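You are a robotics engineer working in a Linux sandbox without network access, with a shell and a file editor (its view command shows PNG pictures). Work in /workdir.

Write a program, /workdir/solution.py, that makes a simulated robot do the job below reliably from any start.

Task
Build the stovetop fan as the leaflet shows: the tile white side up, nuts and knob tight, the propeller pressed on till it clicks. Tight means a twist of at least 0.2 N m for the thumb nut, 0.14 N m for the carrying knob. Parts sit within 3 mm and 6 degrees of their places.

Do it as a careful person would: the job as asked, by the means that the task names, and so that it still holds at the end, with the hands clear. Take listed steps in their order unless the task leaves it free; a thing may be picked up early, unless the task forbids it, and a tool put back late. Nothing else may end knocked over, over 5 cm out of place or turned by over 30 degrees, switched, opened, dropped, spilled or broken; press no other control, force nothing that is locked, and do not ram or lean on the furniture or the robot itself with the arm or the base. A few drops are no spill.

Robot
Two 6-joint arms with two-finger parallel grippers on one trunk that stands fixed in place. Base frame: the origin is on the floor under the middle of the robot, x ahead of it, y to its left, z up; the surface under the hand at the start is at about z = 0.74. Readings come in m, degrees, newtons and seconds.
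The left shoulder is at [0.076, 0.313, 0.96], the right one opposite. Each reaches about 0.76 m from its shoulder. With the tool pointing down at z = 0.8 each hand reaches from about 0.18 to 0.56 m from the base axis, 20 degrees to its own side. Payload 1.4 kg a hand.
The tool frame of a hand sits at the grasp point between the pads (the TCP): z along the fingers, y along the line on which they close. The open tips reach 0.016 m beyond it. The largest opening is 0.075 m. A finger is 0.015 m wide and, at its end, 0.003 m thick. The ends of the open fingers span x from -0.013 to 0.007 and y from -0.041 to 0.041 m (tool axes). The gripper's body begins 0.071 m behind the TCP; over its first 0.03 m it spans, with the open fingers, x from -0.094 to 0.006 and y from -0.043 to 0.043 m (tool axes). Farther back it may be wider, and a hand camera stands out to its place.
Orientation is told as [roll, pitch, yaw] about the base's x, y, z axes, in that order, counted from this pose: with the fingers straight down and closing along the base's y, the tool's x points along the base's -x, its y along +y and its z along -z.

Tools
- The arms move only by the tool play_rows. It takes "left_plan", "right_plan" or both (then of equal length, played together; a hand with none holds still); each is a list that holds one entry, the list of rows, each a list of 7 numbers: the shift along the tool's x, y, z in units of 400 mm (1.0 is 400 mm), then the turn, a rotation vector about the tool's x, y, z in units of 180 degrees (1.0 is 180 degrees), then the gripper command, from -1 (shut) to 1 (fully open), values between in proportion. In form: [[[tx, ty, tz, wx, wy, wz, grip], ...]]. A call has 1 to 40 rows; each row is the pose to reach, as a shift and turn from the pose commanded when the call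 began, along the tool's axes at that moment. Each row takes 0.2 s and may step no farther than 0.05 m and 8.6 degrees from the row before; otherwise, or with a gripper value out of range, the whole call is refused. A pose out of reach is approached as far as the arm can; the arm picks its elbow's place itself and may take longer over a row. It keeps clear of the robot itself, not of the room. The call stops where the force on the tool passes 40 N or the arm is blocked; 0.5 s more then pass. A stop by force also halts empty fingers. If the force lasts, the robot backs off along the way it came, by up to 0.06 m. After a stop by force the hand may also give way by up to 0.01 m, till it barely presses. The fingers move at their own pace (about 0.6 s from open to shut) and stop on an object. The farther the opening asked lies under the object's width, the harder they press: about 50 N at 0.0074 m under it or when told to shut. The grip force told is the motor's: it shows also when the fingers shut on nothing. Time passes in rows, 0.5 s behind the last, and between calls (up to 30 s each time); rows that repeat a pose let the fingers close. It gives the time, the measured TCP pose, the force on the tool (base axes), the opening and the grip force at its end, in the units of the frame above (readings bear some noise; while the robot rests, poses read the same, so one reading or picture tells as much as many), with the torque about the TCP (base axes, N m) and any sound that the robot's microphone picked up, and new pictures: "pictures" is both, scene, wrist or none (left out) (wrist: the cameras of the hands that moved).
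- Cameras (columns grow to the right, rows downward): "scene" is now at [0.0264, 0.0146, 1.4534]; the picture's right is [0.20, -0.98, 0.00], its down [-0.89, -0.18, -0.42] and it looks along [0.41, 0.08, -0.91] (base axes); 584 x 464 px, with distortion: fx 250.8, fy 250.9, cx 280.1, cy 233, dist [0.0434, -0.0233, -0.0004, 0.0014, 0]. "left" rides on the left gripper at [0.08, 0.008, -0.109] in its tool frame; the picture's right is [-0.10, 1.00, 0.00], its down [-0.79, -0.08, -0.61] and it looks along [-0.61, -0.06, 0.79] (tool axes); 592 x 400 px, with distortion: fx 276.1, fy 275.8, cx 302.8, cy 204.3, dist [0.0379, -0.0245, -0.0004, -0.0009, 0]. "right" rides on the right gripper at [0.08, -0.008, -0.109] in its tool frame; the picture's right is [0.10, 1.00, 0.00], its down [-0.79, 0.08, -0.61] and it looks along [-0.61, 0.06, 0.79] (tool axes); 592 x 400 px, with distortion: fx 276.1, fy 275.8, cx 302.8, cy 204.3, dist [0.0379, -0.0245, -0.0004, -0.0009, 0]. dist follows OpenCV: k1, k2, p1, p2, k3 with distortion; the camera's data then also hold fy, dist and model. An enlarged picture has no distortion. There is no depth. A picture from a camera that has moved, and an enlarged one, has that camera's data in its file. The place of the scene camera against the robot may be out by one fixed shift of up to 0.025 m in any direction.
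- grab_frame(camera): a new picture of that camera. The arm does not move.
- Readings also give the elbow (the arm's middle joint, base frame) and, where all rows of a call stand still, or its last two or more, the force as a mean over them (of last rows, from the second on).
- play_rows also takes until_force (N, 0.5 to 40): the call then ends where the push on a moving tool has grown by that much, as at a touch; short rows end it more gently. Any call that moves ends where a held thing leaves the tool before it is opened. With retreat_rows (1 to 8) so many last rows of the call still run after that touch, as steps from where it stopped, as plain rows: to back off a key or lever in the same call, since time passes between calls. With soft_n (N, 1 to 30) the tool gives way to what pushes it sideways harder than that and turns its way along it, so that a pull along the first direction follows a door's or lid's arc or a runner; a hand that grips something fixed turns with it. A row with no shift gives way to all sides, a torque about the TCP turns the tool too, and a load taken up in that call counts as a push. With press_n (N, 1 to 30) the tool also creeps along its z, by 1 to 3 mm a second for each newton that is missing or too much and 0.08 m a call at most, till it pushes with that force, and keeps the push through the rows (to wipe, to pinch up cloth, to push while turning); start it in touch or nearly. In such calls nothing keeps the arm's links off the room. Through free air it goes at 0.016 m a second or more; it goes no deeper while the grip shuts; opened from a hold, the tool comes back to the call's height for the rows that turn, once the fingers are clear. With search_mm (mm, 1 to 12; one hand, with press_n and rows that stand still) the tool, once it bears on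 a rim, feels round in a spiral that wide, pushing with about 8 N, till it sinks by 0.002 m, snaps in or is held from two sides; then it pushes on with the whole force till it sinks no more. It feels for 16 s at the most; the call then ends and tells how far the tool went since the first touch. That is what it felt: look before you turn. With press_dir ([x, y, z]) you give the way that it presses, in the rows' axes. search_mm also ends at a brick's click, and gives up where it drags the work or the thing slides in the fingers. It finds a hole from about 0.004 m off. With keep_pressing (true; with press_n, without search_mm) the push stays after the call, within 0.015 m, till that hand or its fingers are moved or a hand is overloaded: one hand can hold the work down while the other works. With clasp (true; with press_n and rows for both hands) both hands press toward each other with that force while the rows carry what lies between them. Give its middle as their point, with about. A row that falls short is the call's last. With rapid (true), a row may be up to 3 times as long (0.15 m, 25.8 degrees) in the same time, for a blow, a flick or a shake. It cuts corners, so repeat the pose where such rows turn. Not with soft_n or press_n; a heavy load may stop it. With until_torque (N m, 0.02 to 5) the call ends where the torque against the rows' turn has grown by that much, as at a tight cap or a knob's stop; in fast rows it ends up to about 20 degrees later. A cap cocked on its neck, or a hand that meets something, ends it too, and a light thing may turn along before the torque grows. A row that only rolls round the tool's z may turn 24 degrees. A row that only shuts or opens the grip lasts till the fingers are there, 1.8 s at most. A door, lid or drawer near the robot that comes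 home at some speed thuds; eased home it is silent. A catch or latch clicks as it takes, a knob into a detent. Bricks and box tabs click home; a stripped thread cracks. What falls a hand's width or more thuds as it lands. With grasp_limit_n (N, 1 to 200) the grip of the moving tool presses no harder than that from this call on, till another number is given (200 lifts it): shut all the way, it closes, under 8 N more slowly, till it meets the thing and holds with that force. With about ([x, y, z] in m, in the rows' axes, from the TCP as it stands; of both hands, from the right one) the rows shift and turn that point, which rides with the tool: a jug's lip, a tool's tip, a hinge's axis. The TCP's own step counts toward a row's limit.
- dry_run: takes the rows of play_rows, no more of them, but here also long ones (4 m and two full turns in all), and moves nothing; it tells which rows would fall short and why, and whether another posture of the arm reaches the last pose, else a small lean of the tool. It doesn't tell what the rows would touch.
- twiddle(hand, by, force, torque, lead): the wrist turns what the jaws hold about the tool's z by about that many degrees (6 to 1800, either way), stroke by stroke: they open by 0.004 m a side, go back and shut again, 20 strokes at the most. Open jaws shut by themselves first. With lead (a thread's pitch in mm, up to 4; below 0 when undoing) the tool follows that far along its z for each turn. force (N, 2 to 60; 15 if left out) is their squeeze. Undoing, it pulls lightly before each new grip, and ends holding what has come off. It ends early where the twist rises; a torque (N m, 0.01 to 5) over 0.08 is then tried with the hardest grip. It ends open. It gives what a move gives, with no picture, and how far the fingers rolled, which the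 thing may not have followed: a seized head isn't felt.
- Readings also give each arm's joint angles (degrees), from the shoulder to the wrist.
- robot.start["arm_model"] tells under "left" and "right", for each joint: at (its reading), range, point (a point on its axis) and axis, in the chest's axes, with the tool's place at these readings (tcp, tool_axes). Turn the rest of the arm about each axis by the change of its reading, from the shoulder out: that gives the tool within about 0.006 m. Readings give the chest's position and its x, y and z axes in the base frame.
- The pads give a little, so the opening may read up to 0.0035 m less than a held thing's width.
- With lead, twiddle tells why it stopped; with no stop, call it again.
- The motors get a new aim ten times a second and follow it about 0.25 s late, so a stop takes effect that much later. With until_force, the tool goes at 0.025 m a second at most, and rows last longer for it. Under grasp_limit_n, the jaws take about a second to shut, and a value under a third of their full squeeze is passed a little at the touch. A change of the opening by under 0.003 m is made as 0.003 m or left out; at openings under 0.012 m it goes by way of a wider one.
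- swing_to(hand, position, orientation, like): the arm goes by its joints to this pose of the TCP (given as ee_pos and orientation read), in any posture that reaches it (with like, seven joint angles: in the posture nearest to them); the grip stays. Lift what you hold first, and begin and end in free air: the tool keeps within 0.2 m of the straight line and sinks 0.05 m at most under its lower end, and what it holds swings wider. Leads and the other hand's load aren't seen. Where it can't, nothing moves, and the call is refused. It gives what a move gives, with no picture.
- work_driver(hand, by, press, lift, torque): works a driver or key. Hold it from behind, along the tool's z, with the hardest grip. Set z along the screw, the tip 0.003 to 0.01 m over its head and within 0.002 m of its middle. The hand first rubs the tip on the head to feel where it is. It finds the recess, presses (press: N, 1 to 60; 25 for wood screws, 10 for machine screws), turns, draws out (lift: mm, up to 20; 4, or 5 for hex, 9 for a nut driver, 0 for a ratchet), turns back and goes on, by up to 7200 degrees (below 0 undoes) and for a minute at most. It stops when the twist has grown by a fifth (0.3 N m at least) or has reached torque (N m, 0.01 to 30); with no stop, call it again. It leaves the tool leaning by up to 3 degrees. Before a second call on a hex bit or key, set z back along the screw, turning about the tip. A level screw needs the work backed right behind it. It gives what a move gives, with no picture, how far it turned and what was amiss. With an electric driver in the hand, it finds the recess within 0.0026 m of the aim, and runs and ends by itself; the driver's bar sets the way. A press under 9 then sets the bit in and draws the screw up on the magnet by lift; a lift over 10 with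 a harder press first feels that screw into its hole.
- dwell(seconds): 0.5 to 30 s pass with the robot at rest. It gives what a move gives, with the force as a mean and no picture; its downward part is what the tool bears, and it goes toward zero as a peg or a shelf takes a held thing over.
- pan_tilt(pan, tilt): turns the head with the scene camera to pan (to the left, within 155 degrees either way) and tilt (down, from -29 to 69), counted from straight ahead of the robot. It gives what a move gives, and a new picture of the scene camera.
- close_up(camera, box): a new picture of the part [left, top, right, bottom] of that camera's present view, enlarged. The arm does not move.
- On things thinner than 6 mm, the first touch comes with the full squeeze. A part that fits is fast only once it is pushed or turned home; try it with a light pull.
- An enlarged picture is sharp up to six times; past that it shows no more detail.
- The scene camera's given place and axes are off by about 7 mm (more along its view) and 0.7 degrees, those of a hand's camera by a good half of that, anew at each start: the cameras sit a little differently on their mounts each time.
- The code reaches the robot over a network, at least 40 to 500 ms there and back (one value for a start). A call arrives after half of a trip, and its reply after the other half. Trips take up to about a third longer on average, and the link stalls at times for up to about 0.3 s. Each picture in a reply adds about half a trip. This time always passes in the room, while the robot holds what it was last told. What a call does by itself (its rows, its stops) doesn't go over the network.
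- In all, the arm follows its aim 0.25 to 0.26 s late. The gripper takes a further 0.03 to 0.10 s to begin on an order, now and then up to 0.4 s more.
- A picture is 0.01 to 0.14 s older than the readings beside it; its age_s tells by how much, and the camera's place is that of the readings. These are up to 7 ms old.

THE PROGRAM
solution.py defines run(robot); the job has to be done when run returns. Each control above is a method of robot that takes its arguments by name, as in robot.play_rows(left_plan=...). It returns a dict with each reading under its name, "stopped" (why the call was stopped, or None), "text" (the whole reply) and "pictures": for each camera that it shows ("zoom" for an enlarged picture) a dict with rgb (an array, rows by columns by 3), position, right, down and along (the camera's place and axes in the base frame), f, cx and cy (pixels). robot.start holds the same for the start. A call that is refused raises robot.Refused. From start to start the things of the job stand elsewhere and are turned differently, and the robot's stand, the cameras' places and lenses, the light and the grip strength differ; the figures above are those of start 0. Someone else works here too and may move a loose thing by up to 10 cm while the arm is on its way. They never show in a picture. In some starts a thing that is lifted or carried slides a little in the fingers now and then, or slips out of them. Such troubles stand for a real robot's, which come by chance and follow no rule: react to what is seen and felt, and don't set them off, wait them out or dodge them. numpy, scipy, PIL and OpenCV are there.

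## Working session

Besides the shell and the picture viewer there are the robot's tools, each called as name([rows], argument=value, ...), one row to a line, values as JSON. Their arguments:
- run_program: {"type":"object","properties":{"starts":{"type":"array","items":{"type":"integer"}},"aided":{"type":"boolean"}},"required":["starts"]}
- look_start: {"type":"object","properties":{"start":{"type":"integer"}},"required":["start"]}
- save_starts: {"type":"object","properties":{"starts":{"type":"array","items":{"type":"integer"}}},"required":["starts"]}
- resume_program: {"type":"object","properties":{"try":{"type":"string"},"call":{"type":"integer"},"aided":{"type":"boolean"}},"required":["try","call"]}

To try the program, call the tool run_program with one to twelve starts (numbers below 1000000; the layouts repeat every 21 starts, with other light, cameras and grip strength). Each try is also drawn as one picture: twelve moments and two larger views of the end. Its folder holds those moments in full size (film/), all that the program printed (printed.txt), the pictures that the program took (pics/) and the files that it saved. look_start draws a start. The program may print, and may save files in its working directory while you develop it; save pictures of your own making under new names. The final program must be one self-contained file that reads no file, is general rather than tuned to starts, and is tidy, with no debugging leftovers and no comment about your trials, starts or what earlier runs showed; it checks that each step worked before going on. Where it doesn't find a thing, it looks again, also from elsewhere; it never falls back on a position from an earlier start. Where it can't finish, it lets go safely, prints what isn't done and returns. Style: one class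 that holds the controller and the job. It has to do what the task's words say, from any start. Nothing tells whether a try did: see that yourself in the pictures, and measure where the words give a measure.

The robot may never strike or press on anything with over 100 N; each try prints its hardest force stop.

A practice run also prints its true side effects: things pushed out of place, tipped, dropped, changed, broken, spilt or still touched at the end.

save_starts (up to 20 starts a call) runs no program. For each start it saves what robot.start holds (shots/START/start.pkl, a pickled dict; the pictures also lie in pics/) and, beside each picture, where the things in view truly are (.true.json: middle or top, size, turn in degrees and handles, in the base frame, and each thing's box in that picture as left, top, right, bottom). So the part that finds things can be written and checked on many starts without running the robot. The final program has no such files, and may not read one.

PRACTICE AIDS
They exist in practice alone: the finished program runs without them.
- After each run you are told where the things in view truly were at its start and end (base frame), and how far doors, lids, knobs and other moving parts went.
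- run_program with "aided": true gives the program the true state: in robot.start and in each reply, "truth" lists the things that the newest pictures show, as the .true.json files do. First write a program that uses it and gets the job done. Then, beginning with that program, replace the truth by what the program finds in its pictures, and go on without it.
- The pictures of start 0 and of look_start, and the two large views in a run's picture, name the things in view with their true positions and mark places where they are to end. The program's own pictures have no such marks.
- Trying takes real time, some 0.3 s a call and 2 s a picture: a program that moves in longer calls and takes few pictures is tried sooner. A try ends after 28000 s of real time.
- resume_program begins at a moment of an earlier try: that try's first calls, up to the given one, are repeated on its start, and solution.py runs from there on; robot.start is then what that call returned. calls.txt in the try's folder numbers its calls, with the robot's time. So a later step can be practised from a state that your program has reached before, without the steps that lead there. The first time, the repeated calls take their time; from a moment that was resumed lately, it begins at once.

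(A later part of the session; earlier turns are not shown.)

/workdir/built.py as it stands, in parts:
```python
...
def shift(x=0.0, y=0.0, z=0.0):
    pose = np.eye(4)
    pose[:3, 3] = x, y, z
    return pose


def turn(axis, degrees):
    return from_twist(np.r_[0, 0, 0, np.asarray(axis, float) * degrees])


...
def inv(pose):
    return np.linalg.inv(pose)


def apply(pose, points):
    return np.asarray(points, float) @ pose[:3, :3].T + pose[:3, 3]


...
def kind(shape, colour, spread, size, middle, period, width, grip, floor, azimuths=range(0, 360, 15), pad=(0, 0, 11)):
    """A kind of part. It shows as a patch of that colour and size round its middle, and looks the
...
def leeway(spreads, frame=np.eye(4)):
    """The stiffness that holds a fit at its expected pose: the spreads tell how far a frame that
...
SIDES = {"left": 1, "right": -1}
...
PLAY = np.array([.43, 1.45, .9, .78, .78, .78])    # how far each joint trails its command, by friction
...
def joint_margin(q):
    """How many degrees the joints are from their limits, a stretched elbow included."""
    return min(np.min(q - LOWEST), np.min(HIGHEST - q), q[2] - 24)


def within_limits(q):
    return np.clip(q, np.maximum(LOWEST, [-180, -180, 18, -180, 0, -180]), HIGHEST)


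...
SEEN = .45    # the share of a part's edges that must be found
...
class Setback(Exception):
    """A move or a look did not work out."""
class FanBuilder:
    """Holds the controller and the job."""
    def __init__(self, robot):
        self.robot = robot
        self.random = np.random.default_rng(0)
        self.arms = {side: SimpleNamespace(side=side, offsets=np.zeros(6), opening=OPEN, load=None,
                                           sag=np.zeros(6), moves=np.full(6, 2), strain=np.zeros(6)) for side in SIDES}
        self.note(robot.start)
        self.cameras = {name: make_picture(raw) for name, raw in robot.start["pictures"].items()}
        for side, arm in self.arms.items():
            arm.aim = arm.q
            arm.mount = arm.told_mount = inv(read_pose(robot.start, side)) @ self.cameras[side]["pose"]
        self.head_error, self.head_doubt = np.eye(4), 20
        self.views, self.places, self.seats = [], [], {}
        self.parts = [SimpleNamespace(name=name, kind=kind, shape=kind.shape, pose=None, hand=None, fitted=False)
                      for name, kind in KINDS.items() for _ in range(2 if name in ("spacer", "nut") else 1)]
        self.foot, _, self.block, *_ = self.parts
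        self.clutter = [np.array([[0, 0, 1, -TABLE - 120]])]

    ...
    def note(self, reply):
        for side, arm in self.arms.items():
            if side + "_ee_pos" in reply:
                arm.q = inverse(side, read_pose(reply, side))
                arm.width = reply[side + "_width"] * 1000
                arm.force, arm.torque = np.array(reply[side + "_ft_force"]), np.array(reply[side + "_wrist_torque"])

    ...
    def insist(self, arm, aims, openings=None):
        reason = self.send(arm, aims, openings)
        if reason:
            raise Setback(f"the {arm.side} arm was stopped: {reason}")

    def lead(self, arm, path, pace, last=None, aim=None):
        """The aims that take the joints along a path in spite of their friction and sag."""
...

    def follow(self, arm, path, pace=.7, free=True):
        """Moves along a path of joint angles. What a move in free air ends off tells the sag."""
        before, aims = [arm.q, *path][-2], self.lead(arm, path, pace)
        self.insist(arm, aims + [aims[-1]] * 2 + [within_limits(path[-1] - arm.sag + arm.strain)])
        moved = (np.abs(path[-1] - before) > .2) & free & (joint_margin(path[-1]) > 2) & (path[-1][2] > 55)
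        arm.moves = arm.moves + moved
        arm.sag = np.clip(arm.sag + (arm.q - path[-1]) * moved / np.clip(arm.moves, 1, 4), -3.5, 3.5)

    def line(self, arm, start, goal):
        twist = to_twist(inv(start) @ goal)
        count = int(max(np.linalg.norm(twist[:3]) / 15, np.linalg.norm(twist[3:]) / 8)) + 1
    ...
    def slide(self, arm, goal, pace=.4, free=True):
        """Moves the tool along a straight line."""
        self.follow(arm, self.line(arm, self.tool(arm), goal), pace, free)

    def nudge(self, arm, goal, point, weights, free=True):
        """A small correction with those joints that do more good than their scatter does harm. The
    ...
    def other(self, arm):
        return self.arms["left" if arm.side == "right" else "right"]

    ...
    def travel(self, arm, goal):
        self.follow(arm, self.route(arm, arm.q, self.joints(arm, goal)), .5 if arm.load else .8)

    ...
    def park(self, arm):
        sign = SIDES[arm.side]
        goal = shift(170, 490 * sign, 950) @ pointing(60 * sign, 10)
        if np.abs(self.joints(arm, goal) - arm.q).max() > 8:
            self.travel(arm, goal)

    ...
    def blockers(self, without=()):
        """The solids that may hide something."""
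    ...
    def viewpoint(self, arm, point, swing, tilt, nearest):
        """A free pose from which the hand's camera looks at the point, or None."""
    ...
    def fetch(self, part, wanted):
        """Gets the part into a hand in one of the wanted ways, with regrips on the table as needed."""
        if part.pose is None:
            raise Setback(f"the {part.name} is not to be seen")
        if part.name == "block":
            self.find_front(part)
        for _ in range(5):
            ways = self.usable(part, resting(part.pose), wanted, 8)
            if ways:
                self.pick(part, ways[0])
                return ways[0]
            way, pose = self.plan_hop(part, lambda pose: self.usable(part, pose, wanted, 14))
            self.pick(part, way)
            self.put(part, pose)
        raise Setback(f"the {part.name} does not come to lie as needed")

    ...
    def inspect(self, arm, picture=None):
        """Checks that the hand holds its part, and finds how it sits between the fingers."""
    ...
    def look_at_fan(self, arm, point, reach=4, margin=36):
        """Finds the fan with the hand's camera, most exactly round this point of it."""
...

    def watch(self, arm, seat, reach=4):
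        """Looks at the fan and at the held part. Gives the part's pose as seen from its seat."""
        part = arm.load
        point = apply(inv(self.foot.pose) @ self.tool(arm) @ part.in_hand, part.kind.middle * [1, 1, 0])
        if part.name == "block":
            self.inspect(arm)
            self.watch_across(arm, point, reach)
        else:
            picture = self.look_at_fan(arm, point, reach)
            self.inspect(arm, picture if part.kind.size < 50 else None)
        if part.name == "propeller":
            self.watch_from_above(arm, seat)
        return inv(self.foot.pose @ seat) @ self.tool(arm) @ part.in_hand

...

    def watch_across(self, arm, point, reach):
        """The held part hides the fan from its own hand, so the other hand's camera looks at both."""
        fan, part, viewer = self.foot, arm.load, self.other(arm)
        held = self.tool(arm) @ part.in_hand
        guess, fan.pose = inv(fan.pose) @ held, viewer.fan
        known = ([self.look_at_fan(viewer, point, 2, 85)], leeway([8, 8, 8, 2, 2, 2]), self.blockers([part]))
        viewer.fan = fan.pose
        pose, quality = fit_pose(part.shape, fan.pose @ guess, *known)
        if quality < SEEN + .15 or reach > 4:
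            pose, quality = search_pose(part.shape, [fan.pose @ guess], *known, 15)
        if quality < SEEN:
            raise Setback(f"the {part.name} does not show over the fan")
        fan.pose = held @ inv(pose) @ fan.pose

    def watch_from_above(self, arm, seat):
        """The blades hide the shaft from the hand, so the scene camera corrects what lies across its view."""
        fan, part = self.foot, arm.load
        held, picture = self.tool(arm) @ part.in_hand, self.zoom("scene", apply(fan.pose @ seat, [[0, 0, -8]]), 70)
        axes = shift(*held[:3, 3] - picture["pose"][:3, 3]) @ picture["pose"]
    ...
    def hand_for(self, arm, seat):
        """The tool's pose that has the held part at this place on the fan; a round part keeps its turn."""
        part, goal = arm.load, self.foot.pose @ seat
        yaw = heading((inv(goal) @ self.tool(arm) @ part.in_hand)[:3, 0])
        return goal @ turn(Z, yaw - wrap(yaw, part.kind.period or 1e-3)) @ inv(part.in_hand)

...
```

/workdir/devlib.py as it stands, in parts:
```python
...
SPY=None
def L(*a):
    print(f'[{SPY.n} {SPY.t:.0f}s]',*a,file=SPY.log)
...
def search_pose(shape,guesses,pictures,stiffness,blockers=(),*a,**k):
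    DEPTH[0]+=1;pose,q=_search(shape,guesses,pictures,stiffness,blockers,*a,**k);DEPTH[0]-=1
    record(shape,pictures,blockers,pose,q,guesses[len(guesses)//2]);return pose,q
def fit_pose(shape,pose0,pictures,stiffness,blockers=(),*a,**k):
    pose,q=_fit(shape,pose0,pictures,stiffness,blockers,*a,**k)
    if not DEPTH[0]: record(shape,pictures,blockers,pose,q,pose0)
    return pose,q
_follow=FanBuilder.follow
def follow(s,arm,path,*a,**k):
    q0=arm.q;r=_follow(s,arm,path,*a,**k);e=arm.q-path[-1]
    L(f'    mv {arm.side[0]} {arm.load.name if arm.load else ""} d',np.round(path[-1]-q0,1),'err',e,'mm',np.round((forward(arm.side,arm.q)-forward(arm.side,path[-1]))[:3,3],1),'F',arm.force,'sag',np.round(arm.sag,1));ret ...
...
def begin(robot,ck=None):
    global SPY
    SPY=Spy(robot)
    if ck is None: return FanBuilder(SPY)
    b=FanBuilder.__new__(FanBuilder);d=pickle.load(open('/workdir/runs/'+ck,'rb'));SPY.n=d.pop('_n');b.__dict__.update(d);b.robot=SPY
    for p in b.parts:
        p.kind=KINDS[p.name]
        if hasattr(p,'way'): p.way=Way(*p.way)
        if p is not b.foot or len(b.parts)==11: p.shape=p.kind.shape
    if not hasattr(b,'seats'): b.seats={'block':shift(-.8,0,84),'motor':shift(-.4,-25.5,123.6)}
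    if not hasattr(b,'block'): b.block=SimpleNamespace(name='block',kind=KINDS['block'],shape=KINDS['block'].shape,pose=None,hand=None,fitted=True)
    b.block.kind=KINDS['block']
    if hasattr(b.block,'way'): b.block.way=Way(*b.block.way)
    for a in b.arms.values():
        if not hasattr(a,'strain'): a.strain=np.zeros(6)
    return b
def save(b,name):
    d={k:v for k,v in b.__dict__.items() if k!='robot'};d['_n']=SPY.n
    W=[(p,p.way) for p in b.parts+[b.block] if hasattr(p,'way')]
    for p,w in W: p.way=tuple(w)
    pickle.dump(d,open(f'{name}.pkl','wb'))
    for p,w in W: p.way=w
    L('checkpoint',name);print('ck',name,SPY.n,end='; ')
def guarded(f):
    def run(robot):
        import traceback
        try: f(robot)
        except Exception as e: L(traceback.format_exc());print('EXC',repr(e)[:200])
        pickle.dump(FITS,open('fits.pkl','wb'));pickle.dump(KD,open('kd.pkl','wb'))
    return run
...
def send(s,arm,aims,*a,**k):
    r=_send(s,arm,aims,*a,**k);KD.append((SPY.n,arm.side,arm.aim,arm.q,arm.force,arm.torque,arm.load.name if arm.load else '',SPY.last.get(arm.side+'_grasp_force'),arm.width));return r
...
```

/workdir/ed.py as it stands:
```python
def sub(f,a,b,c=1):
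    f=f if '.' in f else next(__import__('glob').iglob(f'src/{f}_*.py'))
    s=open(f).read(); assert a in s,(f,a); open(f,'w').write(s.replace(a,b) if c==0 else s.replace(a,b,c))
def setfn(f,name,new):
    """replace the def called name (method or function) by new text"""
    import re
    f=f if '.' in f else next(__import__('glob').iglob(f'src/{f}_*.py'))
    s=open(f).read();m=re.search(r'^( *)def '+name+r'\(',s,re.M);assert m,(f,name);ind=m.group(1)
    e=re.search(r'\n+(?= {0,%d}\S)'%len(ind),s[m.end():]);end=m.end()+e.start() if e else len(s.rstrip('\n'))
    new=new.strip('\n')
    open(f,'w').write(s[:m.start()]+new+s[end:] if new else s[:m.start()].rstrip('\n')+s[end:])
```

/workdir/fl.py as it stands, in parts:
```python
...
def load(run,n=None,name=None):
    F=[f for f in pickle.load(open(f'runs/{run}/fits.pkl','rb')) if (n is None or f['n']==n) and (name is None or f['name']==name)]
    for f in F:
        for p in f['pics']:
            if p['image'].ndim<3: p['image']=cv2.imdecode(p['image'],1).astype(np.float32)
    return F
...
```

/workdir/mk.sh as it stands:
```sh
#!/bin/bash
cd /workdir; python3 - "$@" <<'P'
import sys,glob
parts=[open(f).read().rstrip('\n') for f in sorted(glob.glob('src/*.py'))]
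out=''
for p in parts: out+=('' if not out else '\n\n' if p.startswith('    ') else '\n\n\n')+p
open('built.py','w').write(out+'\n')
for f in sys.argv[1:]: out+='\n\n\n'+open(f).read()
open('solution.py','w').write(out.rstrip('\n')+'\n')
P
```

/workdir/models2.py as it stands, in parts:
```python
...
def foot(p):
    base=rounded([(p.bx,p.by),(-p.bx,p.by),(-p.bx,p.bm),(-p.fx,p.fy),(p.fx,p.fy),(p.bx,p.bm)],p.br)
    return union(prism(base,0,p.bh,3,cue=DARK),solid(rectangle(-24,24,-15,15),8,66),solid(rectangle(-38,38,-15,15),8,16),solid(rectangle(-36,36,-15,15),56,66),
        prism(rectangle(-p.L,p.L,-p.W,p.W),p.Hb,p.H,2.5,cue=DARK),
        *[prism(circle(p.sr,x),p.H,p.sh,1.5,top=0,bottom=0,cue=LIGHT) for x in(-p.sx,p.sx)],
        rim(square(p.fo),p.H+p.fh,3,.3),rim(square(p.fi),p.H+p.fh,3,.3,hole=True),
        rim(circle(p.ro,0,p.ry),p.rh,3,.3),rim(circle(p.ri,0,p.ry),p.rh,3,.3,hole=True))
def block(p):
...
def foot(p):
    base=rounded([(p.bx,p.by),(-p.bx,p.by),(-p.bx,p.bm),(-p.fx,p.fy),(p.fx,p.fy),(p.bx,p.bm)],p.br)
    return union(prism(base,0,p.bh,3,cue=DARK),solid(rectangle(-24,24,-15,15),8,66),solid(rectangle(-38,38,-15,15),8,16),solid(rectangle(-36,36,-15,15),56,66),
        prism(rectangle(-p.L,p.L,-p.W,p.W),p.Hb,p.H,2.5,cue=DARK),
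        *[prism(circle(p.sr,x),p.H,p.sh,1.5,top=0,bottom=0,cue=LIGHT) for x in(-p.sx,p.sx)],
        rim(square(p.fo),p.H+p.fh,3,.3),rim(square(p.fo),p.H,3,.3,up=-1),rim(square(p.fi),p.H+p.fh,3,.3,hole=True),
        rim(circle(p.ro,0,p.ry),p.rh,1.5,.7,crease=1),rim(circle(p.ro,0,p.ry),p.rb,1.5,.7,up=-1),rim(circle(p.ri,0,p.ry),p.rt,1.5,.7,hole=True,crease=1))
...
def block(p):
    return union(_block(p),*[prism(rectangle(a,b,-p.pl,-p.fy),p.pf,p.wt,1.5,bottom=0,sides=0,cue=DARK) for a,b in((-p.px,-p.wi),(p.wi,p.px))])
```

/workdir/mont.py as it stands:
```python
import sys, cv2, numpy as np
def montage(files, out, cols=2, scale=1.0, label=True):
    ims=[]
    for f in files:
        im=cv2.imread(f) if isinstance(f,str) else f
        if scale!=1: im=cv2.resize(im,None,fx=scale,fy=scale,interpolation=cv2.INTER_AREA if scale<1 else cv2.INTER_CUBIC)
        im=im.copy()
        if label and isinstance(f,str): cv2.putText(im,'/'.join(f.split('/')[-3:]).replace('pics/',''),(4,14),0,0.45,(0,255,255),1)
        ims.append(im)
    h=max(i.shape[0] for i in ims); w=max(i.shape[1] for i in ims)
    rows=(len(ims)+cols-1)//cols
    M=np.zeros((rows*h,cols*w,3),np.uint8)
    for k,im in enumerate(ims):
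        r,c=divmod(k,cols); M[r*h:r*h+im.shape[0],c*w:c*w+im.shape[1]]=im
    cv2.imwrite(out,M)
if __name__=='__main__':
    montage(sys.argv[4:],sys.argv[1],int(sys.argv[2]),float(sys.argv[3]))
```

resume_program(try="051_start1", call=1428)

```text
start 1: the program ran to its end; ended at 2594 s after 56 calls; force stops 0; side effects: fan sink is still touched; fan wheel is still touched; picture: runs/052_start1/film.png
truly, at the start (base frame, m): fan foot middle [0.314, -0.025, 0.791], turned -60.0 degrees; round thermometer middle [0.57, -0.135, 0.747], turned -151.0 degrees; thermo tile middle [0.479, 0.093, 0.745], turned -38.0 degrees; finned block middle [0.587, 0.217, 0.79], turned -105.0 degrees; fan motor middle [0.453, -0.207, 0.755], turned -101.0 degrees; insulating spacer middle [0.545, 0.029, 0.745], turned 3.0 degrees; insulating spacer middle [0.477, 0.157, 0.745], turned 69.0 degrees; thumb nut middle [0.508, -0.279, 0.747], turned -176.0 degrees; thumb nut middle [0.381, -0.318, 0.747], turned 40.0 degrees; carrying knob middle [0.672, -0.027, 0.754], turned -23.0 degrees; propeller middle [0.539, -0.455, 0.755], turned 47.0 degrees
truly, at the end (base frame, m): fan foot middle [0.304, 0.053, 0.791], turned -3.0 degrees; round thermometer middle [0.302, 0.013, 0.755], turned -99.0 degrees; finned block middle [0.304, 0.068, 0.874], turned -3.0 degrees; fan motor middle [0.301, 0.023, 0.878], turned -3.0 degrees; insulating spacer middle [0.246, 0.075, 0.819], turned -17.0 degrees; insulating spacer middle [0.365, 0.068, 0.819], turned 53.0 degrees; thumb nut middle [0.365, 0.069, 0.838], turned -175.0 degrees; thumb nut middle [0.245, 0.075, 0.838], turned 157.0 degrees; carrying knob middle [0.305, 0.071, 0.93], turned 41.0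 degrees; propeller middle [0.306, -0.006, 0.888], turned -130.0 degrees
ck aimed 1469; ck touch 1484;
```

```bash
cd /workdir; grep "WATCH\|  mv\|ODD" runs/052_start1/log.txt | cut -c1-200; sed -n 1,12p runs/052_start1/log.txt | cut -c1-170; R=runs/052_start1; ls $R/fits | tail -12;
```

```text
[1429 2546s]     mv r propeller d [ 3.6  2.3 -1.9 -3.2  2.4  2.8] err [-0.14 -0.27 -0.52  0.35  0.15  0.44] mm [3.2 0.7 2.3] F [ 0.2  1.4 -3.3] sag [ 0.   0.8  0.5  0.2 -0.1 -0.4]
[1433 2546s] WATCH propeller [ 1.97  1.53 17.28] tilt [-0.1 -0.7] yaw 91.3 q 0.70 fan [296.8  61.4 742. ] [-0.4  0.5]
[1434 2550s]     mv r propeller d [0.8 0.  0.  0.3 0.8 0. ] err [-0.2  -0.2  -0.29  0.18  0.15 -0.05] mm [ 2.9 -0.1  1.6] F [ 0.6 -0.7 -1.6] sag [ 0.   0.8  0.5  0.2 -0.1 -0.4]
[1438 2550s] WATCH propeller [ 2.73  0.89 16.01] tilt [-0.3 -0.2] yaw 90.8 q 0.67 fan [298.2  62.3 742.7] [0.1 0.9]
[1439 2555s]     mv r propeller d [0.  0.  0.  0.  0.  3.9] err [-0.07 -0.23 -0.2   0.41  0.08  0.49] mm [1.  0.1 0.7] F [-1.2  0.3 -3.2] sag [ 0.   0.8  0.5  0.2 -0.1 -0.4]
[1443 2555s] WATCH propeller [-0.23  1.12 16.  ] tilt [-1.1 -0.6] yaw 86.9 q 0.65 fan [297.9  61.4 742. ] [-0.4  0.8]
[1444 2559s]     mv r propeller d [ 0.4  0.   0.   0.5  0.  -4.3] err [-0.15 -0.42 -0.31  1.48 -0.01  0.39] mm [ 0.7 -0.4 -1. ] F [-0.3  0.9 -3.9] sag [ 0.   0.8  0.5  0.2 -0.1 -0.4]
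[1448 2559s] WATCH propeller [ 1.12 -2.12 16.92] tilt [-0.6 -0.1] yaw 89.9 q 0.68 fan [296.2  61.5 742.6] [-0.6  0.5]
[1449 2564s]     mv r propeller d [ 0.4  0.   0.  -0.6  0.  -0.4] err [-0.28  0.01 -0.23  0.52  0.11  0.44] mm [ 1.8 -0.9 -0.8] F [-0.4  1.  -2.6] sag [ 0.   0.8  0.5  0.2 -0.1 -0.4]
[1453 2564s] WATCH propeller [ 1.58 -0.97 16.54] tilt [-0.6 -0.1] yaw 89.9 q 0.68 fan [296.7  61.7 742.6] [-0.4  0.6]
[1454 2568s]     mv r propeller d [ 0.   0.   0.   0.  -0.9 -2. ] err [-0.1  -0.23 -0.34  0.83 -0.23  0.32] mm [0.6 0.3 0.2] F [-0.7  0.  -1.6] sag [ 0.   0.8  0.5  0.2 -0.4 -0. ]
[1458 2568s] WATCH propeller [-1.34 -0.32 16.32] tilt [0.9 0.1] yaw 90.3 q 0.67 fan [300.2  62.  743.2] [0.5 1.1]
[1459 2572s]     mv r propeller d [ 0.   0.   0.   0.   0.  -1.8] err [ 0.04 -0.25 -0.26  0.62  0.04  0.25] mm [0.6 0.6 0.4] F [-0.3  0.3 -4.1] sag [ 0.   0.8  0.5  0.2 -0.4  0.1]
[1463 2572s] WATCH propeller [-0.26 -0.47 16.34] tilt [1.  0.2] yaw 91.9 q 0.71 fan [299.6  61.7 743.4] [0.2 1.1]
[1464 2577s]     mv r propeller d [ 0.4  0.   0.  -0.5  1.1  2.7] err [ 0.01 -0.18 -0.27  0.65  0.2  -0.35] mm [1.6 0.3 0.1] F [ 0.6  0.4 -3.6] sag [ 0.   0.8  0.5  0.5 -0.3 -0. ]
[1468 2577s] WATCH propeller [ 2.68 -0.18 16.57] tilt [-0.5 -0.1] yaw 90.5 q 0.68 fan [296.5  61.7 742.6] [-0.3  0.5]
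[1469 2581s]     mv r propeller d [0.5 0.  0.  0.  0.  0. ] err [-0.15 -0.06 -0.29  0.31  0.07 -0.08] mm [ 2.1 -0.   0.5] F [-0.6  0.2 -2.8] sag [-0.1  0.8  0.5  0.5 -0.3 -0. ]
[1470 2583s]     mv r propeller d [ 0.9 -0.1 -0.3  0.5  0.6  0.6] err [-0.32 -1.27 -0.14 -0.32  0.1   0.07] mm [ 4.  -0.1  8.3] F [ 0.  -0.8 -1.1] sag [-0.1  0.8  0.5  0.5 -0.3 -0. ]
[1474 2583s] WATCH propeller [ 4.71  7.57 11.19] tilt [-0.4 -0.7] yaw 91.2 q 0.69 fan [296.1  62.1 743.9] [-0.2  0.7]
[1475 2588s]     mv r propeller d [ 1.1  1.6 -0.2 -0.4  0.6  0.4] err [-0.42 -0.92 -0.54 -0.16 -0.06 -0.28] mm [5.7 0.4 7.8] F [ 0.3 -0.8 -1.5] sag [-0.1  0.8  0.5  0.5 -0.3 -0. ]
[1479 2588s] WATCH propeller [5.67 7.6  8.26] tilt [-0.4 -1. ] yaw 91.6 q 0.68 fan [295.8  62.3 743.8] [-0.2  0.6]
[1480 2592s]     mv r propeller d [ 1.2  0.9 -0.1  0.8  0.8  0.4] err [-0.38 -0.58 -0.69 -0.45  0.22 -0.12] mm [6.8 0.9 7.4] F [ 0.8 -1.  -2.2] sag [-0.1  0.8  0.5  0.5 -0.3 -0. ]
[1484 2592s] WATCH propeller [7.19 7.08 4.37] tilt [-0.8 -1.2] yaw 92.7 q 0.69 fan [292.4  61.4 743.9] [-1.2  0.2]
[1429 2546s]     mv r propeller d [ 3.6  2.3 -1.9 -3.2  2.4  2.8] err [-0.14 -0.27 -0.52  0.35  0.15  0.44] mm [3.2 0.7 2.3] F [ 0.2  1.4 -3.3] sag [ 0.   0.8  0.5  0.2 -
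[1431 2546s]   fit fan q=0.67 at [297.19  63.31 741.88] yaw -4.0 tilt 0.2 d [ 1.03 -0.22  0.09 -0.27 -0.03 -0.02]
[1432 2546s]   fit propeller q=0.70 at [293.1  -14.11 881.46] yaw -130.3 tilt 91.2 d [ 0.06 -0.24 -0.19 -0.44 -0.52  1.03]
[1433 2546s]   fit fan q=0.59 at [294.76  62.96 740.54] yaw -3.8 tilt 0.2 d [-2.4  -0.53 -1.34  0.01  0.07  0.25]
[1433 2546s]   fit propeller q=0.56 at [291.64 -11.67 880.46] yaw -148.5 tilt 90.8 d [-1.02  1.68 -2.29  0.93  0.36  0.28]
[1433 2546s] WATCH propeller [ 1.97  1.53 17.28] tilt [-0.1 -0.7] yaw 91.3 q 0.70 fan [296.8  61.4 742. ] [-0.4  0.5]
[1434 2550s]     mv r propeller d [0.8 0.  0.  0.3 0.8 0. ] err [-0.2  -0.2  -0.29  0.18  0.15 -0.05] mm [ 2.9 -0.1  1.6] F [ 0.6 -0.7 -1.6] sag [ 0.   0.8  0.5  0.2 -0.1
[1436 2550s]   fit fan q=0.65 at [296.98  63.58 741.98] yaw -4.2 tilt 0.1 d [ 0.03  2.15 -0.09 -0.45 -0.32  0.56]
[1437 2550s]   fit propeller q=0.67 at [293.82 -12.81 881.07] yaw -133.7 tilt 91.1 d [-0.03  0.04 -0.07 -0.05 -0.07 -0.01]
[1438 2550s]   fit fan q=0.59 at [294.6   63.01 740.87] yaw -3.8 tilt 0.2 d [-2.33 -0.74 -1.11  0.13  0.04  0.37]
[1438 2550s]   fit propeller q=0.59 at [292.36 -10.53 880.07] yaw -149.8 tilt 90.5 d [-1.01  1.67 -2.11  1.07  0.67 -0.26]
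[1438 2550s] WATCH propeller [ 2.73  0.89 16.01] tilt [-0.3 -0.2] yaw 90.8 q 0.67 fan [298.2  62.3 742.7] [0.1 0.9]
1474_fan0.jpg
1474_propeller0.jpg
1477_fan0.jpg
1477_fan1.jpg
1478_propeller0.jpg
1479_fan0.jpg
1479_propeller0.jpg
1482_fan0.jpg
1482_fan1.jpg
1483_propeller0.jpg
1484_fan0.jpg
1484_propeller0.jpg
```

```bash
cd /workdir; R=runs/052_start1; grep "fit" $R/log.txt | awk 'NR%4==3||NR%4==0' | cut -c1-150; python3 mont.py tmp/m.png 2 1.3 $R/fits/1453_fan0.jpg $R/fits/1458_fan0.jpg $R/fits/1458_propeller0.jpg $R/fits/1484_propeller0.jpg
```

```text
[1433 2546s]   fit fan q=0.59 at [294.76  62.96 740.54] yaw -3.8 tilt 0.2 d [-2.4  -0.53 -1.34  0.01  0.07  0.25]
[1433 2546s]   fit propeller q=0.56 at [291.64 -11.67 880.46] yaw -148.5 tilt 90.8 d [-1.02  1.68 -2.29  0.93  0.36  0.28]
[1438 2550s]   fit fan q=0.59 at [294.6   63.01 740.87] yaw -3.8 tilt 0.2 d [-2.33 -0.74 -1.11  0.13  0.04  0.37]
[1438 2550s]   fit propeller q=0.59 at [292.36 -10.53 880.07] yaw -149.8 tilt 90.5 d [-1.01  1.67 -2.11  1.07  0.67 -0.26]
[1443 2555s]   fit fan q=0.59 at [294.93  63.1  740.08] yaw -3.8 tilt 0.3 d [-3.37 -0.49 -2.12 -0.35  0.18  0.38]
[1443 2555s]   fit propeller q=0.57 at [289.76 -10.3  879.5 ] yaw -19.4 tilt 90.8 d [-1.45  2.05 -2.68  1.14  0.61  0.2 ]
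[1448 2559s]   fit fan q=0.59 at [294.54  62.86 741.05] yaw -3.8 tilt 0.2 d [-2.8  -0.9  -1.47 -0.49  0.13  1.  ]
[1448 2559s]   fit propeller q=0.61 at [290.59 -11.23 877.38] yaw -39.3 tilt 90.2 d [-1.11  1.76 -2.01  0.86  0.34  0.45]
[1453 2564s]   fit fan q=0.59 at [294.6   62.93 741.01] yaw -3.8 tilt 0.2 d [-2.54 -0.7  -1.23 -0.31  0.05  0.98]
[1453 2564s]   fit propeller q=0.61 at [291.14 -10.97 878.41] yaw -57.5 tilt 90.3 d [-1.02  1.64 -2.07  0.95  0.45  0.3 ]
[1458 2568s]   fit fan q=0.59 at [294.86  62.88 740.35] yaw -3.8 tilt 0.1 d [-3.34  0.11 -1.59 -0.03  0.06  0.69]
[1458 2568s]   fit propeller q=0.59 at [288.5  -10.39 878.52] yaw 159.5 tilt 89.9 d [-1.47  2.37 -2.86  1.26  1.   -0.62]
[1463 2572s]   fit fan q=0.59 at [294.93  62.89 740.48] yaw -3.8 tilt 0.1 d [-4.31  1.16 -1.63  0.06  0.1   1.13]
[1463 2572s]   fit propeller q=0.61 at [289.61 -10.49 878.49] yaw 174.7 tilt 89.9 d [-1.58  2.65 -3.18  1.12  0.92 -0.31]
[1468 2577s]   fit fan q=0.59 at [294.76  62.78 741.25] yaw -3.8 tilt 0.1 d [-1.91 -0.94 -0.75 -0.11 -0.02  0.91]
[1468 2577s]   fit propeller q=0.61 at [292.23 -10.94 879.58] yaw -158.1 tilt 90.2 d [-0.78  1.31 -1.94  0.92  0.41  0.27]
[1474 2583s]   fit fan q=0.60 at [294.12  62.88 742.45] yaw -3.8 tilt 0.2 d [-2.7   3.88  1.58  2.25 -0.16  1.29]
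[1474 2583s]   fit propeller q=0.60 at [293.98  -5.97 888.37] yaw -147.3 tilt 90.9 d [-0.82  1.37 -1.94  0.89  0.49  0.12]
[1479 2588s]   fit fan q=0.61 at [294.05  62.77 742.64] yaw -3.8 tilt 0.1 d [-2.73  3.23  1.42  1.99 -0.02  1.44]
[1479 2588s]   fit propeller q=0.60 at [295.15  -2.97 888.72] yaw -149.6 tilt 91.1 d [-0.62  1.05 -1.6   0.92  0.45  0.11]
[1484 2592s]   fit fan q=0.59 at [293.77  62.79 742.88] yaw -3.9 tilt 0.1 d [-3.58  4.01  1.44  2.16  0.06  1.65]
[1484 2592s]   fit propeller q=0.63 at [296.45   0.77 888.42] yaw -156.9 tilt 91.4 d [-0.72  1.23 -1.8   0.51  0.08  1.17]
```

View /workdir/tmp/m.png

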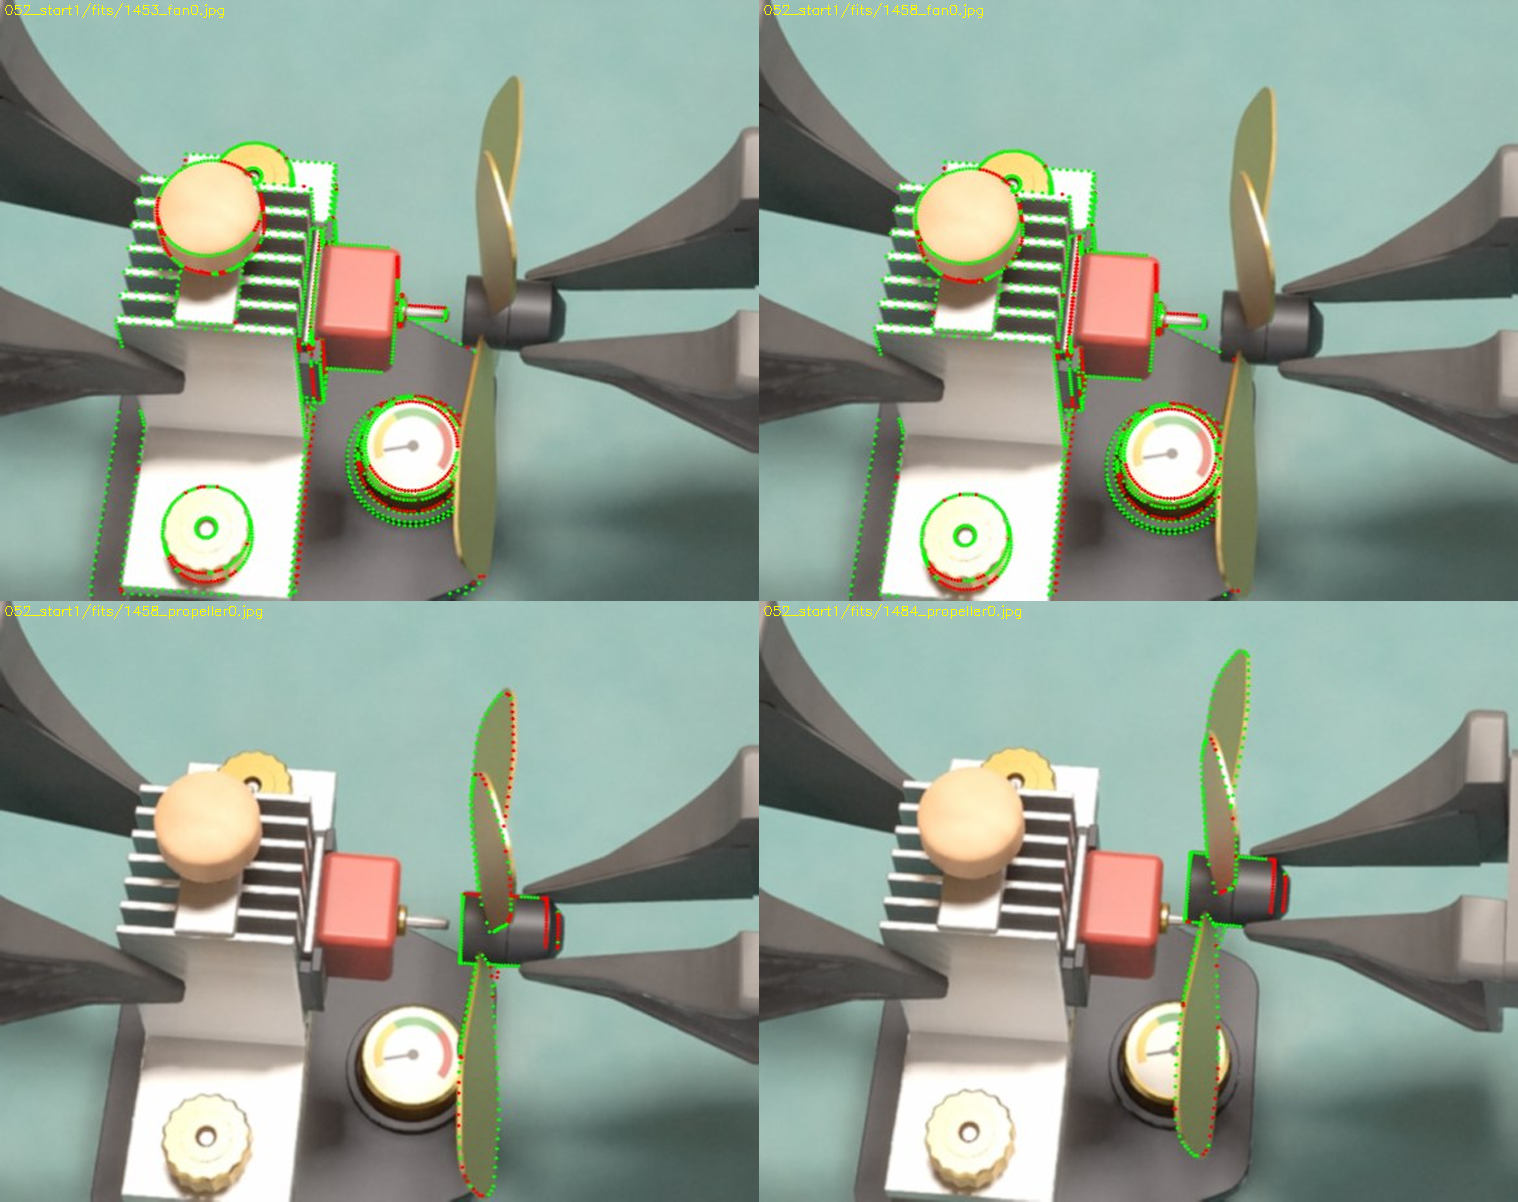

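```bash
cd /workdir; cat > dev_b.py <<'E'
@guarded
def run(robot):
    b=begin(robot,'051_start1/braced.pkl');b.note(robot.start)
    f=b.front
    q0=f.q.copy()
    for off in (.6,-.6):
        aim=q0+off*PLAY*1.0-[0,.5,0,.5,0,0]
        for k in range(4):
            b.send(f,[aim]*25);L('hold',off,f.q-aim)
    for off in (1.,-1.,.3,0):
        aim=q0+off
        rows=[aim+s*a*PLAY for a in (1.2,1.05,.9,.75,.6,.45) for s in (1,1,-1,-1)]+[aim]
        b.send(f,rows);L('dither',off,f.q-aim)
    for off in (3,3.5,4,3.5,0,-.5):
        aim=q0+off*np.array([-1,-1,-1,1,1,1])
        b.send(f,list(np.linspace(f.aim,aim,5)[1:])+[aim]*2);L('step',off,f.q-aim)
E
./mk.sh devlib.py dev_b.py
```

```text
(no output)
```

resume_program(try="051_start1", call=1428)

```text
start 1: the program ran to its end; ended at 2591 s after 9 calls; force stops 0; side effects: fan sink is still touched; fan wheel is still touched; picture: runs/053_start1/film.png
truly, at the start (base frame, m): fan foot middle [0.314, -0.025, 0.791], turned -60.0 degrees; round thermometer middle [0.57, -0.135, 0.747], turned -151.0 degrees; thermo tile middle [0.479, 0.093, 0.745], turned -38.0 degrees; finned block middle [0.587, 0.217, 0.79], turned -105.0 degrees; fan motor middle [0.453, -0.207, 0.755], turned -101.0 degrees; insulating spacer middle [0.545, 0.029, 0.745], turned 3.0 degrees; insulating spacer middle [0.477, 0.157, 0.745], turned 69.0 degrees; thumb nut middle [0.508, -0.279, 0.747], turned -176.0 degrees; thumb nut middle [0.381, -0.318, 0.747], turned 40.0 degrees; carrying knob middle [0.672, -0.027, 0.754], turned -23.0 degrees; propeller middle [0.539, -0.455, 0.755], turned 47.0 degrees
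truly, at the end (base frame, m): fan foot middle [0.304, 0.053, 0.791], turned -3.0 degrees; round thermometer middle [0.302, 0.013, 0.755], turned -99.0 degrees; thermo tile middle [0.305, 0.072, 0.819], turned -3.0 degrees; finned block middle [0.304, 0.068, 0.874], turned -3.0 degrees; fan motor middle [0.302, 0.023, 0.878], turned -3.0 degrees; insulating spacer middle [0.246, 0.075, 0.819], turned -17.0 degrees; insulating spacer middle [0.365, 0.068, 0.819], turned 53.0 degrees; thumb nut middle [0.365, 0.069, 0.838], turned -175.0 degrees; thumb nut middle [0.245, 0.075, 0.838], turned 157.0 degrees; carrying knob middle [0.305, 0.071, 0.93], turned 41.0 degrees; propeller middle [0.3, -0.038, 0.876], turned -164.0 degrees
EXC Refused('row 1 steps farther than a row can; nothing moved')
```

```bash
cd /workdir; ./lg 053
```

```text
[1429 2550s] hold 0.6 [-0.29 -0.45 -0.49  0.84 -0.53 -0.5 ]
[1430 2556s] hold 0.6 [-0.21 -0.44 -0.38  0.71 -0.34 -0.44]
[1431 2562s] hold 0.6 [-0.27 -0.35 -0.4   0.68 -0.51 -0.38]
[1432 2567s] hold 0.6 [-0.28 -0.18 -0.33  0.5  -0.52 -0.41]
[1433 2573s] hold -0.6 [-0.02  1.14  0.53  1.76  0.45  0.31]
[1434 2579s] hold -0.6 [-0.12  1.14  0.36  1.74  0.33  0.37]
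[1435 2585s] hold -0.6 [-0.09  1.13  0.37  1.55  0.44  0.37]
[1436 2591s] hold -0.6 [-0.19  1.07  0.17  1.8   0.24  0.21]
[1437 2591s] Traceback (most recent call last):
Refused: row 1 steps farther than a row can; nothing moved
```

```bash
cd /workdir; python3 - <<'E'
from ed import *
setfn('n','watch_from_above','')
setfn('n','watch','''
    def watch(self, arm, seat, reach=4):
        """Looks at the fan and at the held part. Gives the part's pose as seen from its seat."""
        part = arm.load
        point = apply(inv(self.foot.pose) @ self.tool(arm) @ part.in_hand, part.kind.middle * [1, 1, 0])
        if self.viewers:
            self.inspect(arm)
            self.watch_across(arm, point, reach)
        else:
            self.inspect(arm, self.look_at_fan(arm, point, reach))
        return inv(self.foot.pose @ seat) @ self.tool(arm) @ part.in_hand
''')
setfn('n','post','''
    def post(self, viewer, point, swings):
        """Sets a hand's camera where it sees the fan round this point from the side."""
        for swing, tilt in itertools.product(swings, (30, 20, 10)):
            tool = self.viewpoint(viewer, apply(self.foot.pose, point), swing, tilt, 230)
            if tool is not None:
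                self.travel(viewer, tool)
                return self.enlist(viewer, point)
        raise Setback(f"the {viewer.side} camera finds no place to watch from")

    def enlist(self, viewer, point):
        """Has that camera watch from now on; each has a pose of its own for the fan."""
        believed = self.foot.pose
        self.look_at_fan(viewer, point, 15)
        viewer.fan, self.foot.pose = self.foot.pose, believed
        self.viewers.append(viewer)
''')
setfn('n','watch_across','''
    def watch_across(self, arm, point, reach):
        """The held part hides the fan from its own hand, so other cameras look at both."""
        fan, part = self.foot, arm.load
        held, believed, pictures = self.tool(arm) @ part.in_hand, fan.pose, []
        for viewer in self.viewers:
            fan.pose = viewer.fan
            picture = self.look_at_fan(viewer, point, 2, 85 if part is self.block else 55)
            viewer.fan, fan.pose = fan.pose, believed
            pictures.append(dict(picture, pose=believed @ inv(viewer.fan) @ picture["pose"]))
        known = (pictures, leeway([8, 8, 8, 2, 2, 2]), self.blockers([part]))
        pose, quality = fit_pose(part.shape, held, *known)
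        if quality < SEEN + .1 or reach > 4:
            pose, quality = search_pose(part.shape, [held], *known, 15)
        if quality < SEEN:
            raise Setback(f"the {part.name} does not show at the fan")
        fan.pose = held @ inv(pose) @ believed
''')
sub('n','''        if part.name == "block":
            self.post(self.other(arm), apply(entry, [0, 0, 10]))
''','''        if part is self.block:
            self.post(self.other(arm), apply(entry, [0, 0, 10]), (0, -20, 20))
        if part.name == "propeller":
            self.post(self.other(arm), entry[:3, 3], np.array([55, 45, 35]) * -SIDES[arm.side])
            self.enlist(self.head, entry[:3, 3])
''')
sub('n','''        if part.name == "block":
            self.park(arm)
            arm = self.other(arm)
            self.foot.pose = arm.fan
''','''        if self.viewers:
            self.park(arm)
            arm = self.viewers.pop()
            self.foot.pose = arm.fan
''')
sub('k','self.views, self.places, self.seats = [], [], {}','self.head = SimpleNamespace(side="scene")\n        self.views, self.places, self.seats, self.viewers = [], [], {}, []')
sub('devlib.py',"    b.block.kind=","    if not hasattr(b,'viewers'): b.viewers=[];b.head=SimpleNamespace(side='scene')\n    b.block.kind=")
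setfn('k','follow','''
    def follow(self, arm, path, pace=.7, free=True):
        """Moves along a path of joint angles. What a move in free air ends off tells the sag."""
        start, before, aims = arm.q, [arm.q, *path][-2], self.lead(arm, path, pace)
        self.insist(arm, aims + [aims[-1]] * 2 + [within_limits(path[-1] - arm.sag + arm.strain)])
        if free and joint_margin(path[-1]) > 2 and path[-1][2] > 55:
            telling = (np.abs(path[-1] - before) > .2) | (np.abs(path[-1] - start) < .02)
            arm.moves = np.minimum(arm.moves, 1 if np.abs(path[-1] - start).max() > 25 else 2) + telling
            arm.sag = np.clip(arm.sag + (arm.q - path[-1]) * telling / np.maximum(arm.moves, 1), -3.5, 3.5)
''')
sub('devlib.py',"q0=arm.q;r=_follow(s,arm,path,*a,**k);e=arm.q-path[-1]","q0=arm.q;s0=arm.sag;r=_follow(s,arm,path,*a,**k);e=arm.q-path[-1];MV.append((SPY.n,arm.side,q0,[q0,*path][-2],path[-1],arm.q,s0,arm.strain,arm.load.name if arm.load else '',a,k))")
sub('devlib.py',"_follow=FanBuilder.follow","_follow=FanBuilder.follow;MV=[]")
sub('devlib.py',"pickle.dump(KD,open('kd.pkl','wb'))","pickle.dump(KD,open('kd.pkl','wb'));pickle.dump(MV,open('mv.pkl','wb'))")
E
cat > dev_b.py <<'E'
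@guarded
def run(robot):
    b=begin(robot,'051_start1/over.pkl');b.note(robot.start)
    r=b.rear;f=b.front
    p=f.load;seat=b.seats['motor']@shift(0,-31.5,15)@turn(X,90)
    pt=p.in_hand[:3,3];entry=seat@shift(z=16)
    b.post(r,entry[:3,3],np.array([55,45,35]));b.enlist(b.head,entry[:3,3])
    b.watch(f,seat,15)
    def W(): return np.diag([1,1,.4,.4,.4,.25])@np.kron(np.eye(2),(b.foot.pose@seat)[:3,:3].T)
    b.slide(f,b.hand_for(f,seat@shift(z=20)))
    for k in range(10):
        e=b.watch(f,seat)[:3,3]-[0,0,15]
        if np.hypot(*e[:2])<.6 and abs(e[2])<1.5: break
        b.nudge(f,b.hand_for(f,seat@shift(z=15)),pt,W())
    save(b,'aimed')
    for z in (12,9,6,3):
        b.nudge(f,b.hand_for(f,seat@shift(z=z)),pt,W(),False);b.watch(f,seat)
    save(b,'touch')
E
./mk.sh devlib.py dev_b.py
```

```text
(no output)
```

resume_program(try="051_start1", call=1405)

```text
start 1: the program ran to its end; ended at 2567 s after 70 calls; force stops 0; side effects: fan wheel is still touched; picture: runs/054_start1/film.png
truly, at the start (base frame, m): fan foot middle [0.314, -0.025, 0.791], turned -60.0 degrees; round thermometer middle [0.57, -0.135, 0.747], turned -151.0 degrees; thermo tile middle [0.479, 0.093, 0.745], turned -38.0 degrees; finned block middle [0.587, 0.217, 0.79], turned -105.0 degrees; fan motor middle [0.453, -0.207, 0.755], turned -101.0 degrees; insulating spacer middle [0.545, 0.029, 0.745], turned 3.0 degrees; insulating spacer middle [0.477, 0.157, 0.745], turned 69.0 degrees; thumb nut middle [0.508, -0.279, 0.747], turned -176.0 degrees; thumb nut middle [0.381, -0.318, 0.747], turned 40.0 degrees; carrying knob middle [0.672, -0.027, 0.754], turned -23.0 degrees; propeller middle [0.539, -0.455, 0.755], turned 47.0 degrees
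truly, at the end (base frame, m): fan foot middle [0.306, 0.065, 0.791], turned 0.0 degrees; finned block middle [0.305, 0.079, 0.874], turned 0.0 degrees; fan motor middle [0.306, 0.035, 0.879], turned 0.0 degrees; insulating spacer middle [0.246, 0.083, 0.819], turned -14.0 degrees; insulating spacer middle [0.366, 0.084, 0.819], turned 56.0 degrees; thumb nut middle [0.366, 0.084, 0.838], turned -172.0 degrees; thumb nut middle [0.246, 0.083, 0.838], turned 161.0 degrees; carrying knob middle [0.305, 0.083, 0.93], turned 44.0 degrees; propeller middle [0.306, -0.002, 0.882], turned 74.0 degrees
ck aimed 1451; ck touch 1475;
```

```bash
cd /workdir; grep "WATCH\|  mv\|ODD\|Error\|Setback" runs/054_start1/log.txt | cut -c1-190; grep fit runs/054_start1/log.txt | tail -4 | cut -c1-150
```

```text
[1406 2508s]     mv l  d [135.5  12.7  -4.6 -11.1  27.7  64.6] err [-0.12  0.9  -0.69  0.45 -0.57 -0.26] mm [-0.6 -1.2 -2. ] F [ 0.8 -1.7  0. ] sag [ 0.   0.8  0.2 -0.1 -0.2 -0. ]
[1415 2508s] WATCH propeller [-0.02 -3.7  36.68] tilt [-0.8  1. ] yaw 89.3 q 0.65 fan [296.5  61.3 741. ] [0.3 0.5]
[1416 2519s]     mv r propeller d [ 3.4  2.1 -1.7 -3.4  2.4  2.2] err [-0.24 -1.19 -0.18  1.6  -0.01  0.28] mm [ 1.2 -0.7  2.1] F [-0.3  0.3 -1.7] sag [ 0.   0.8  0.5  0.2 -0.1 -0.4]
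[1421 2519s] WATCH propeller [ 1.13  1.13 21.54] tilt [-0.2  0.1] yaw 89.4 q 0.64 fan [296.2  61.3 741.1] [0.3 0.5]
[1422 2524s]     mv r propeller d [ 2.   0.   0.   0.   2.4 -1.7] err [-0.21 -0.38 -0.34  0.73 -0.28  0.4 ] mm [1.2 0.1 1.2] F [-0.2 -0.8 -3.4] sag [ 0.   0.8  0.5  0.2 -0.1 -0.4]
[1427 2524s] WATCH propeller [ 0.83 -0.1  16.76] tilt [-0.4  0.5] yaw 90.9 q 0.65 fan [296.   61.6 741.9] [0.3 0.5]
[1428 2529s]     mv r propeller d [ 0.2  0.   0.   0.   0.  -0.4] err [-0.18 -0.65 -0.26  0.73  0.03  0.27] mm [ 1.9 -0.1  2.2] F [ 0.1  0.5 -4.1] sag [ 0.   0.8  0.5  0.2 -0.1 -0.4]
[1433 2529s] WATCH propeller [ 1.14  1.42 16.54] tilt [-0.7  0.3] yaw 90.4 q 0.66 fan [297.6  60.6 742. ] [1.  0.3]
[1434 2533s]     mv r propeller d [0.6 0.  0.  0.3 0.6 0. ] err [-0.26 -0.4  -0.21  0.98 -0.05 -0.01] mm [ 1.4 -0.8 -0. ] F [ 0.5  0.2 -1.1] sag [-0.3  0.6  0.4  0.6 -0.2 -0.4]
[1439 2533s] WATCH propeller [ 1.36 -0.12 17.16] tilt [-0.9  0.9] yaw 90.4 q 0.68 fan [296.   61.3 741.4] [0.4 0.4]
[1440 2538s]     mv r propeller d [ 0.4  0.   0.   0.   0.  -0.7] err [-0.15 -0.17 -0.24  0.29  0.03  0.19] mm [ 1.6 -0.1  0.9] F [-0.1 -0.3 -0.4] sag [-0.3  0.6  0.3  0.7 -0.2 -0.3]
[1445 2538s] WATCH propeller [ 1.15  0.26 16.63] tilt [-0.8  0.8] yaw 90.7 q 0.65 fan [296.4  61.  741.3] [0.6 0.2]
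[1446 2543s]     mv r propeller d [0.5 0.  0.  0.  0.4 0. ] err [ 0.11 -0.06 -0.26  0.25  0.1   0.06] mm [0.8 0.9 0.5] F [ 0.4  0.3 -1.8] sag [-0.3  0.6  0.2  0.8 -0.1 -0.2]
[1451 2543s] WATCH propeller [-0.47  0.25 14.82] tilt [-0.7  0.8] yaw 90.2 q 0.66 fan [298.1  60.4 741.5] [1.1 0.2]
[1452 2548s]     mv r propeller d [ 0.8  0.   0.   0.   1.  -1.4] err [-0.08 -0.19 -0.3   0.49 -0.39  0.42] mm [0.1 0.6 0.8] F [ 1.   1.1 -3.4] sag [-0.3  0.6  0.2  0.8 -0.1 -0.2]
[1457 2548s] WATCH propeller [-0.62  0.25 13.56] tilt [-0.5  1. ] yaw 91.9 q 0.66 fan [296.3  60.9 741.4] [0.5 0.2]
[1458 2553s]     mv r propeller d [ 0.   0.  -1.8  2.4 -1.2  1.8] err [-0.04 -0.03  0.02 -0.82  0.44  0.27] mm [2.1 0.1 2.3] F [ 0.4 -1.8 -0.5] sag [-0.3  0.6  0.2  0.8 -0.1 -0.2]
[1463 2553s] WATCH propeller [ 0.18  2.91 11.83] tilt [-1.   0.4] yaw 90.7 q 0.64 fan [295.1  63.1 740.9] [-0.3  0.2]
[1464 2558s]     mv r propeller d [ 0.9  0.  -1.7  3.   0.   0. ] err [-0.43 -0.21  0.27 -1.07  0.11 -0.04] mm [ 2.6 -1.7  3.2] F [-0.9 -4.  -0.3] sag [-0.3  0.6  0.2  0.8 -0.1 -0.2]
[1469 2558s] WATCH propeller [ 0.57  2.35 11.84] tilt [-1.9  0.6] yaw 90.4 q 0.65 fan [295.4  65.8 741.4] [-0.4 -0.1]
[1470 2562s]     mv r propeller d [ 1.4  0.  -2.2  3.6  0.  -0.8] err [-0.36 -0.1  -0.01 -0.6   0.36  0.3 ] mm [ 3.4 -1.1  2.2] F [-0.3 -3.5 -0.8] sag [-0.3  0.6  0.2  0.8 -0.1 -0.2]
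[1475 2562s] WATCH propeller [ 0.49  2.96 11.76] tilt [-2.5  1.1] yaw 90.5 q 0.64 fan [295.7  72.5 740.9] [-0.7  0. ]
[1475 2562s]   fit fan q=0.24 at [295.57  65.34 741.03] yaw -1.0 tilt 1.6 d [ 1.54 -0.59 -0.93 -1.09 -0.07  0.17]
[1475 2562s]   fit fan q=0.63 at [294.6   73.18 742.38] yaw -0.2 tilt 0.4 d [ 0.41  7.23  0.42 -0.4   0.18  0.99]
[1475 2562s]   fit propeller q=0.18 at [294.25   2.7  883.25] yaw 169.0 tilt 89.6 d [ 0.79  2.29  1.18 -0.69 -0.66  3.16]
[1475 2562s]   fit propeller q=0.66 at [294.03  -2.77 883.07] yaw 96.6 tilt 88.9 d [ 0.51  2.21  6.65 -1.25  0.07  0.29]
```

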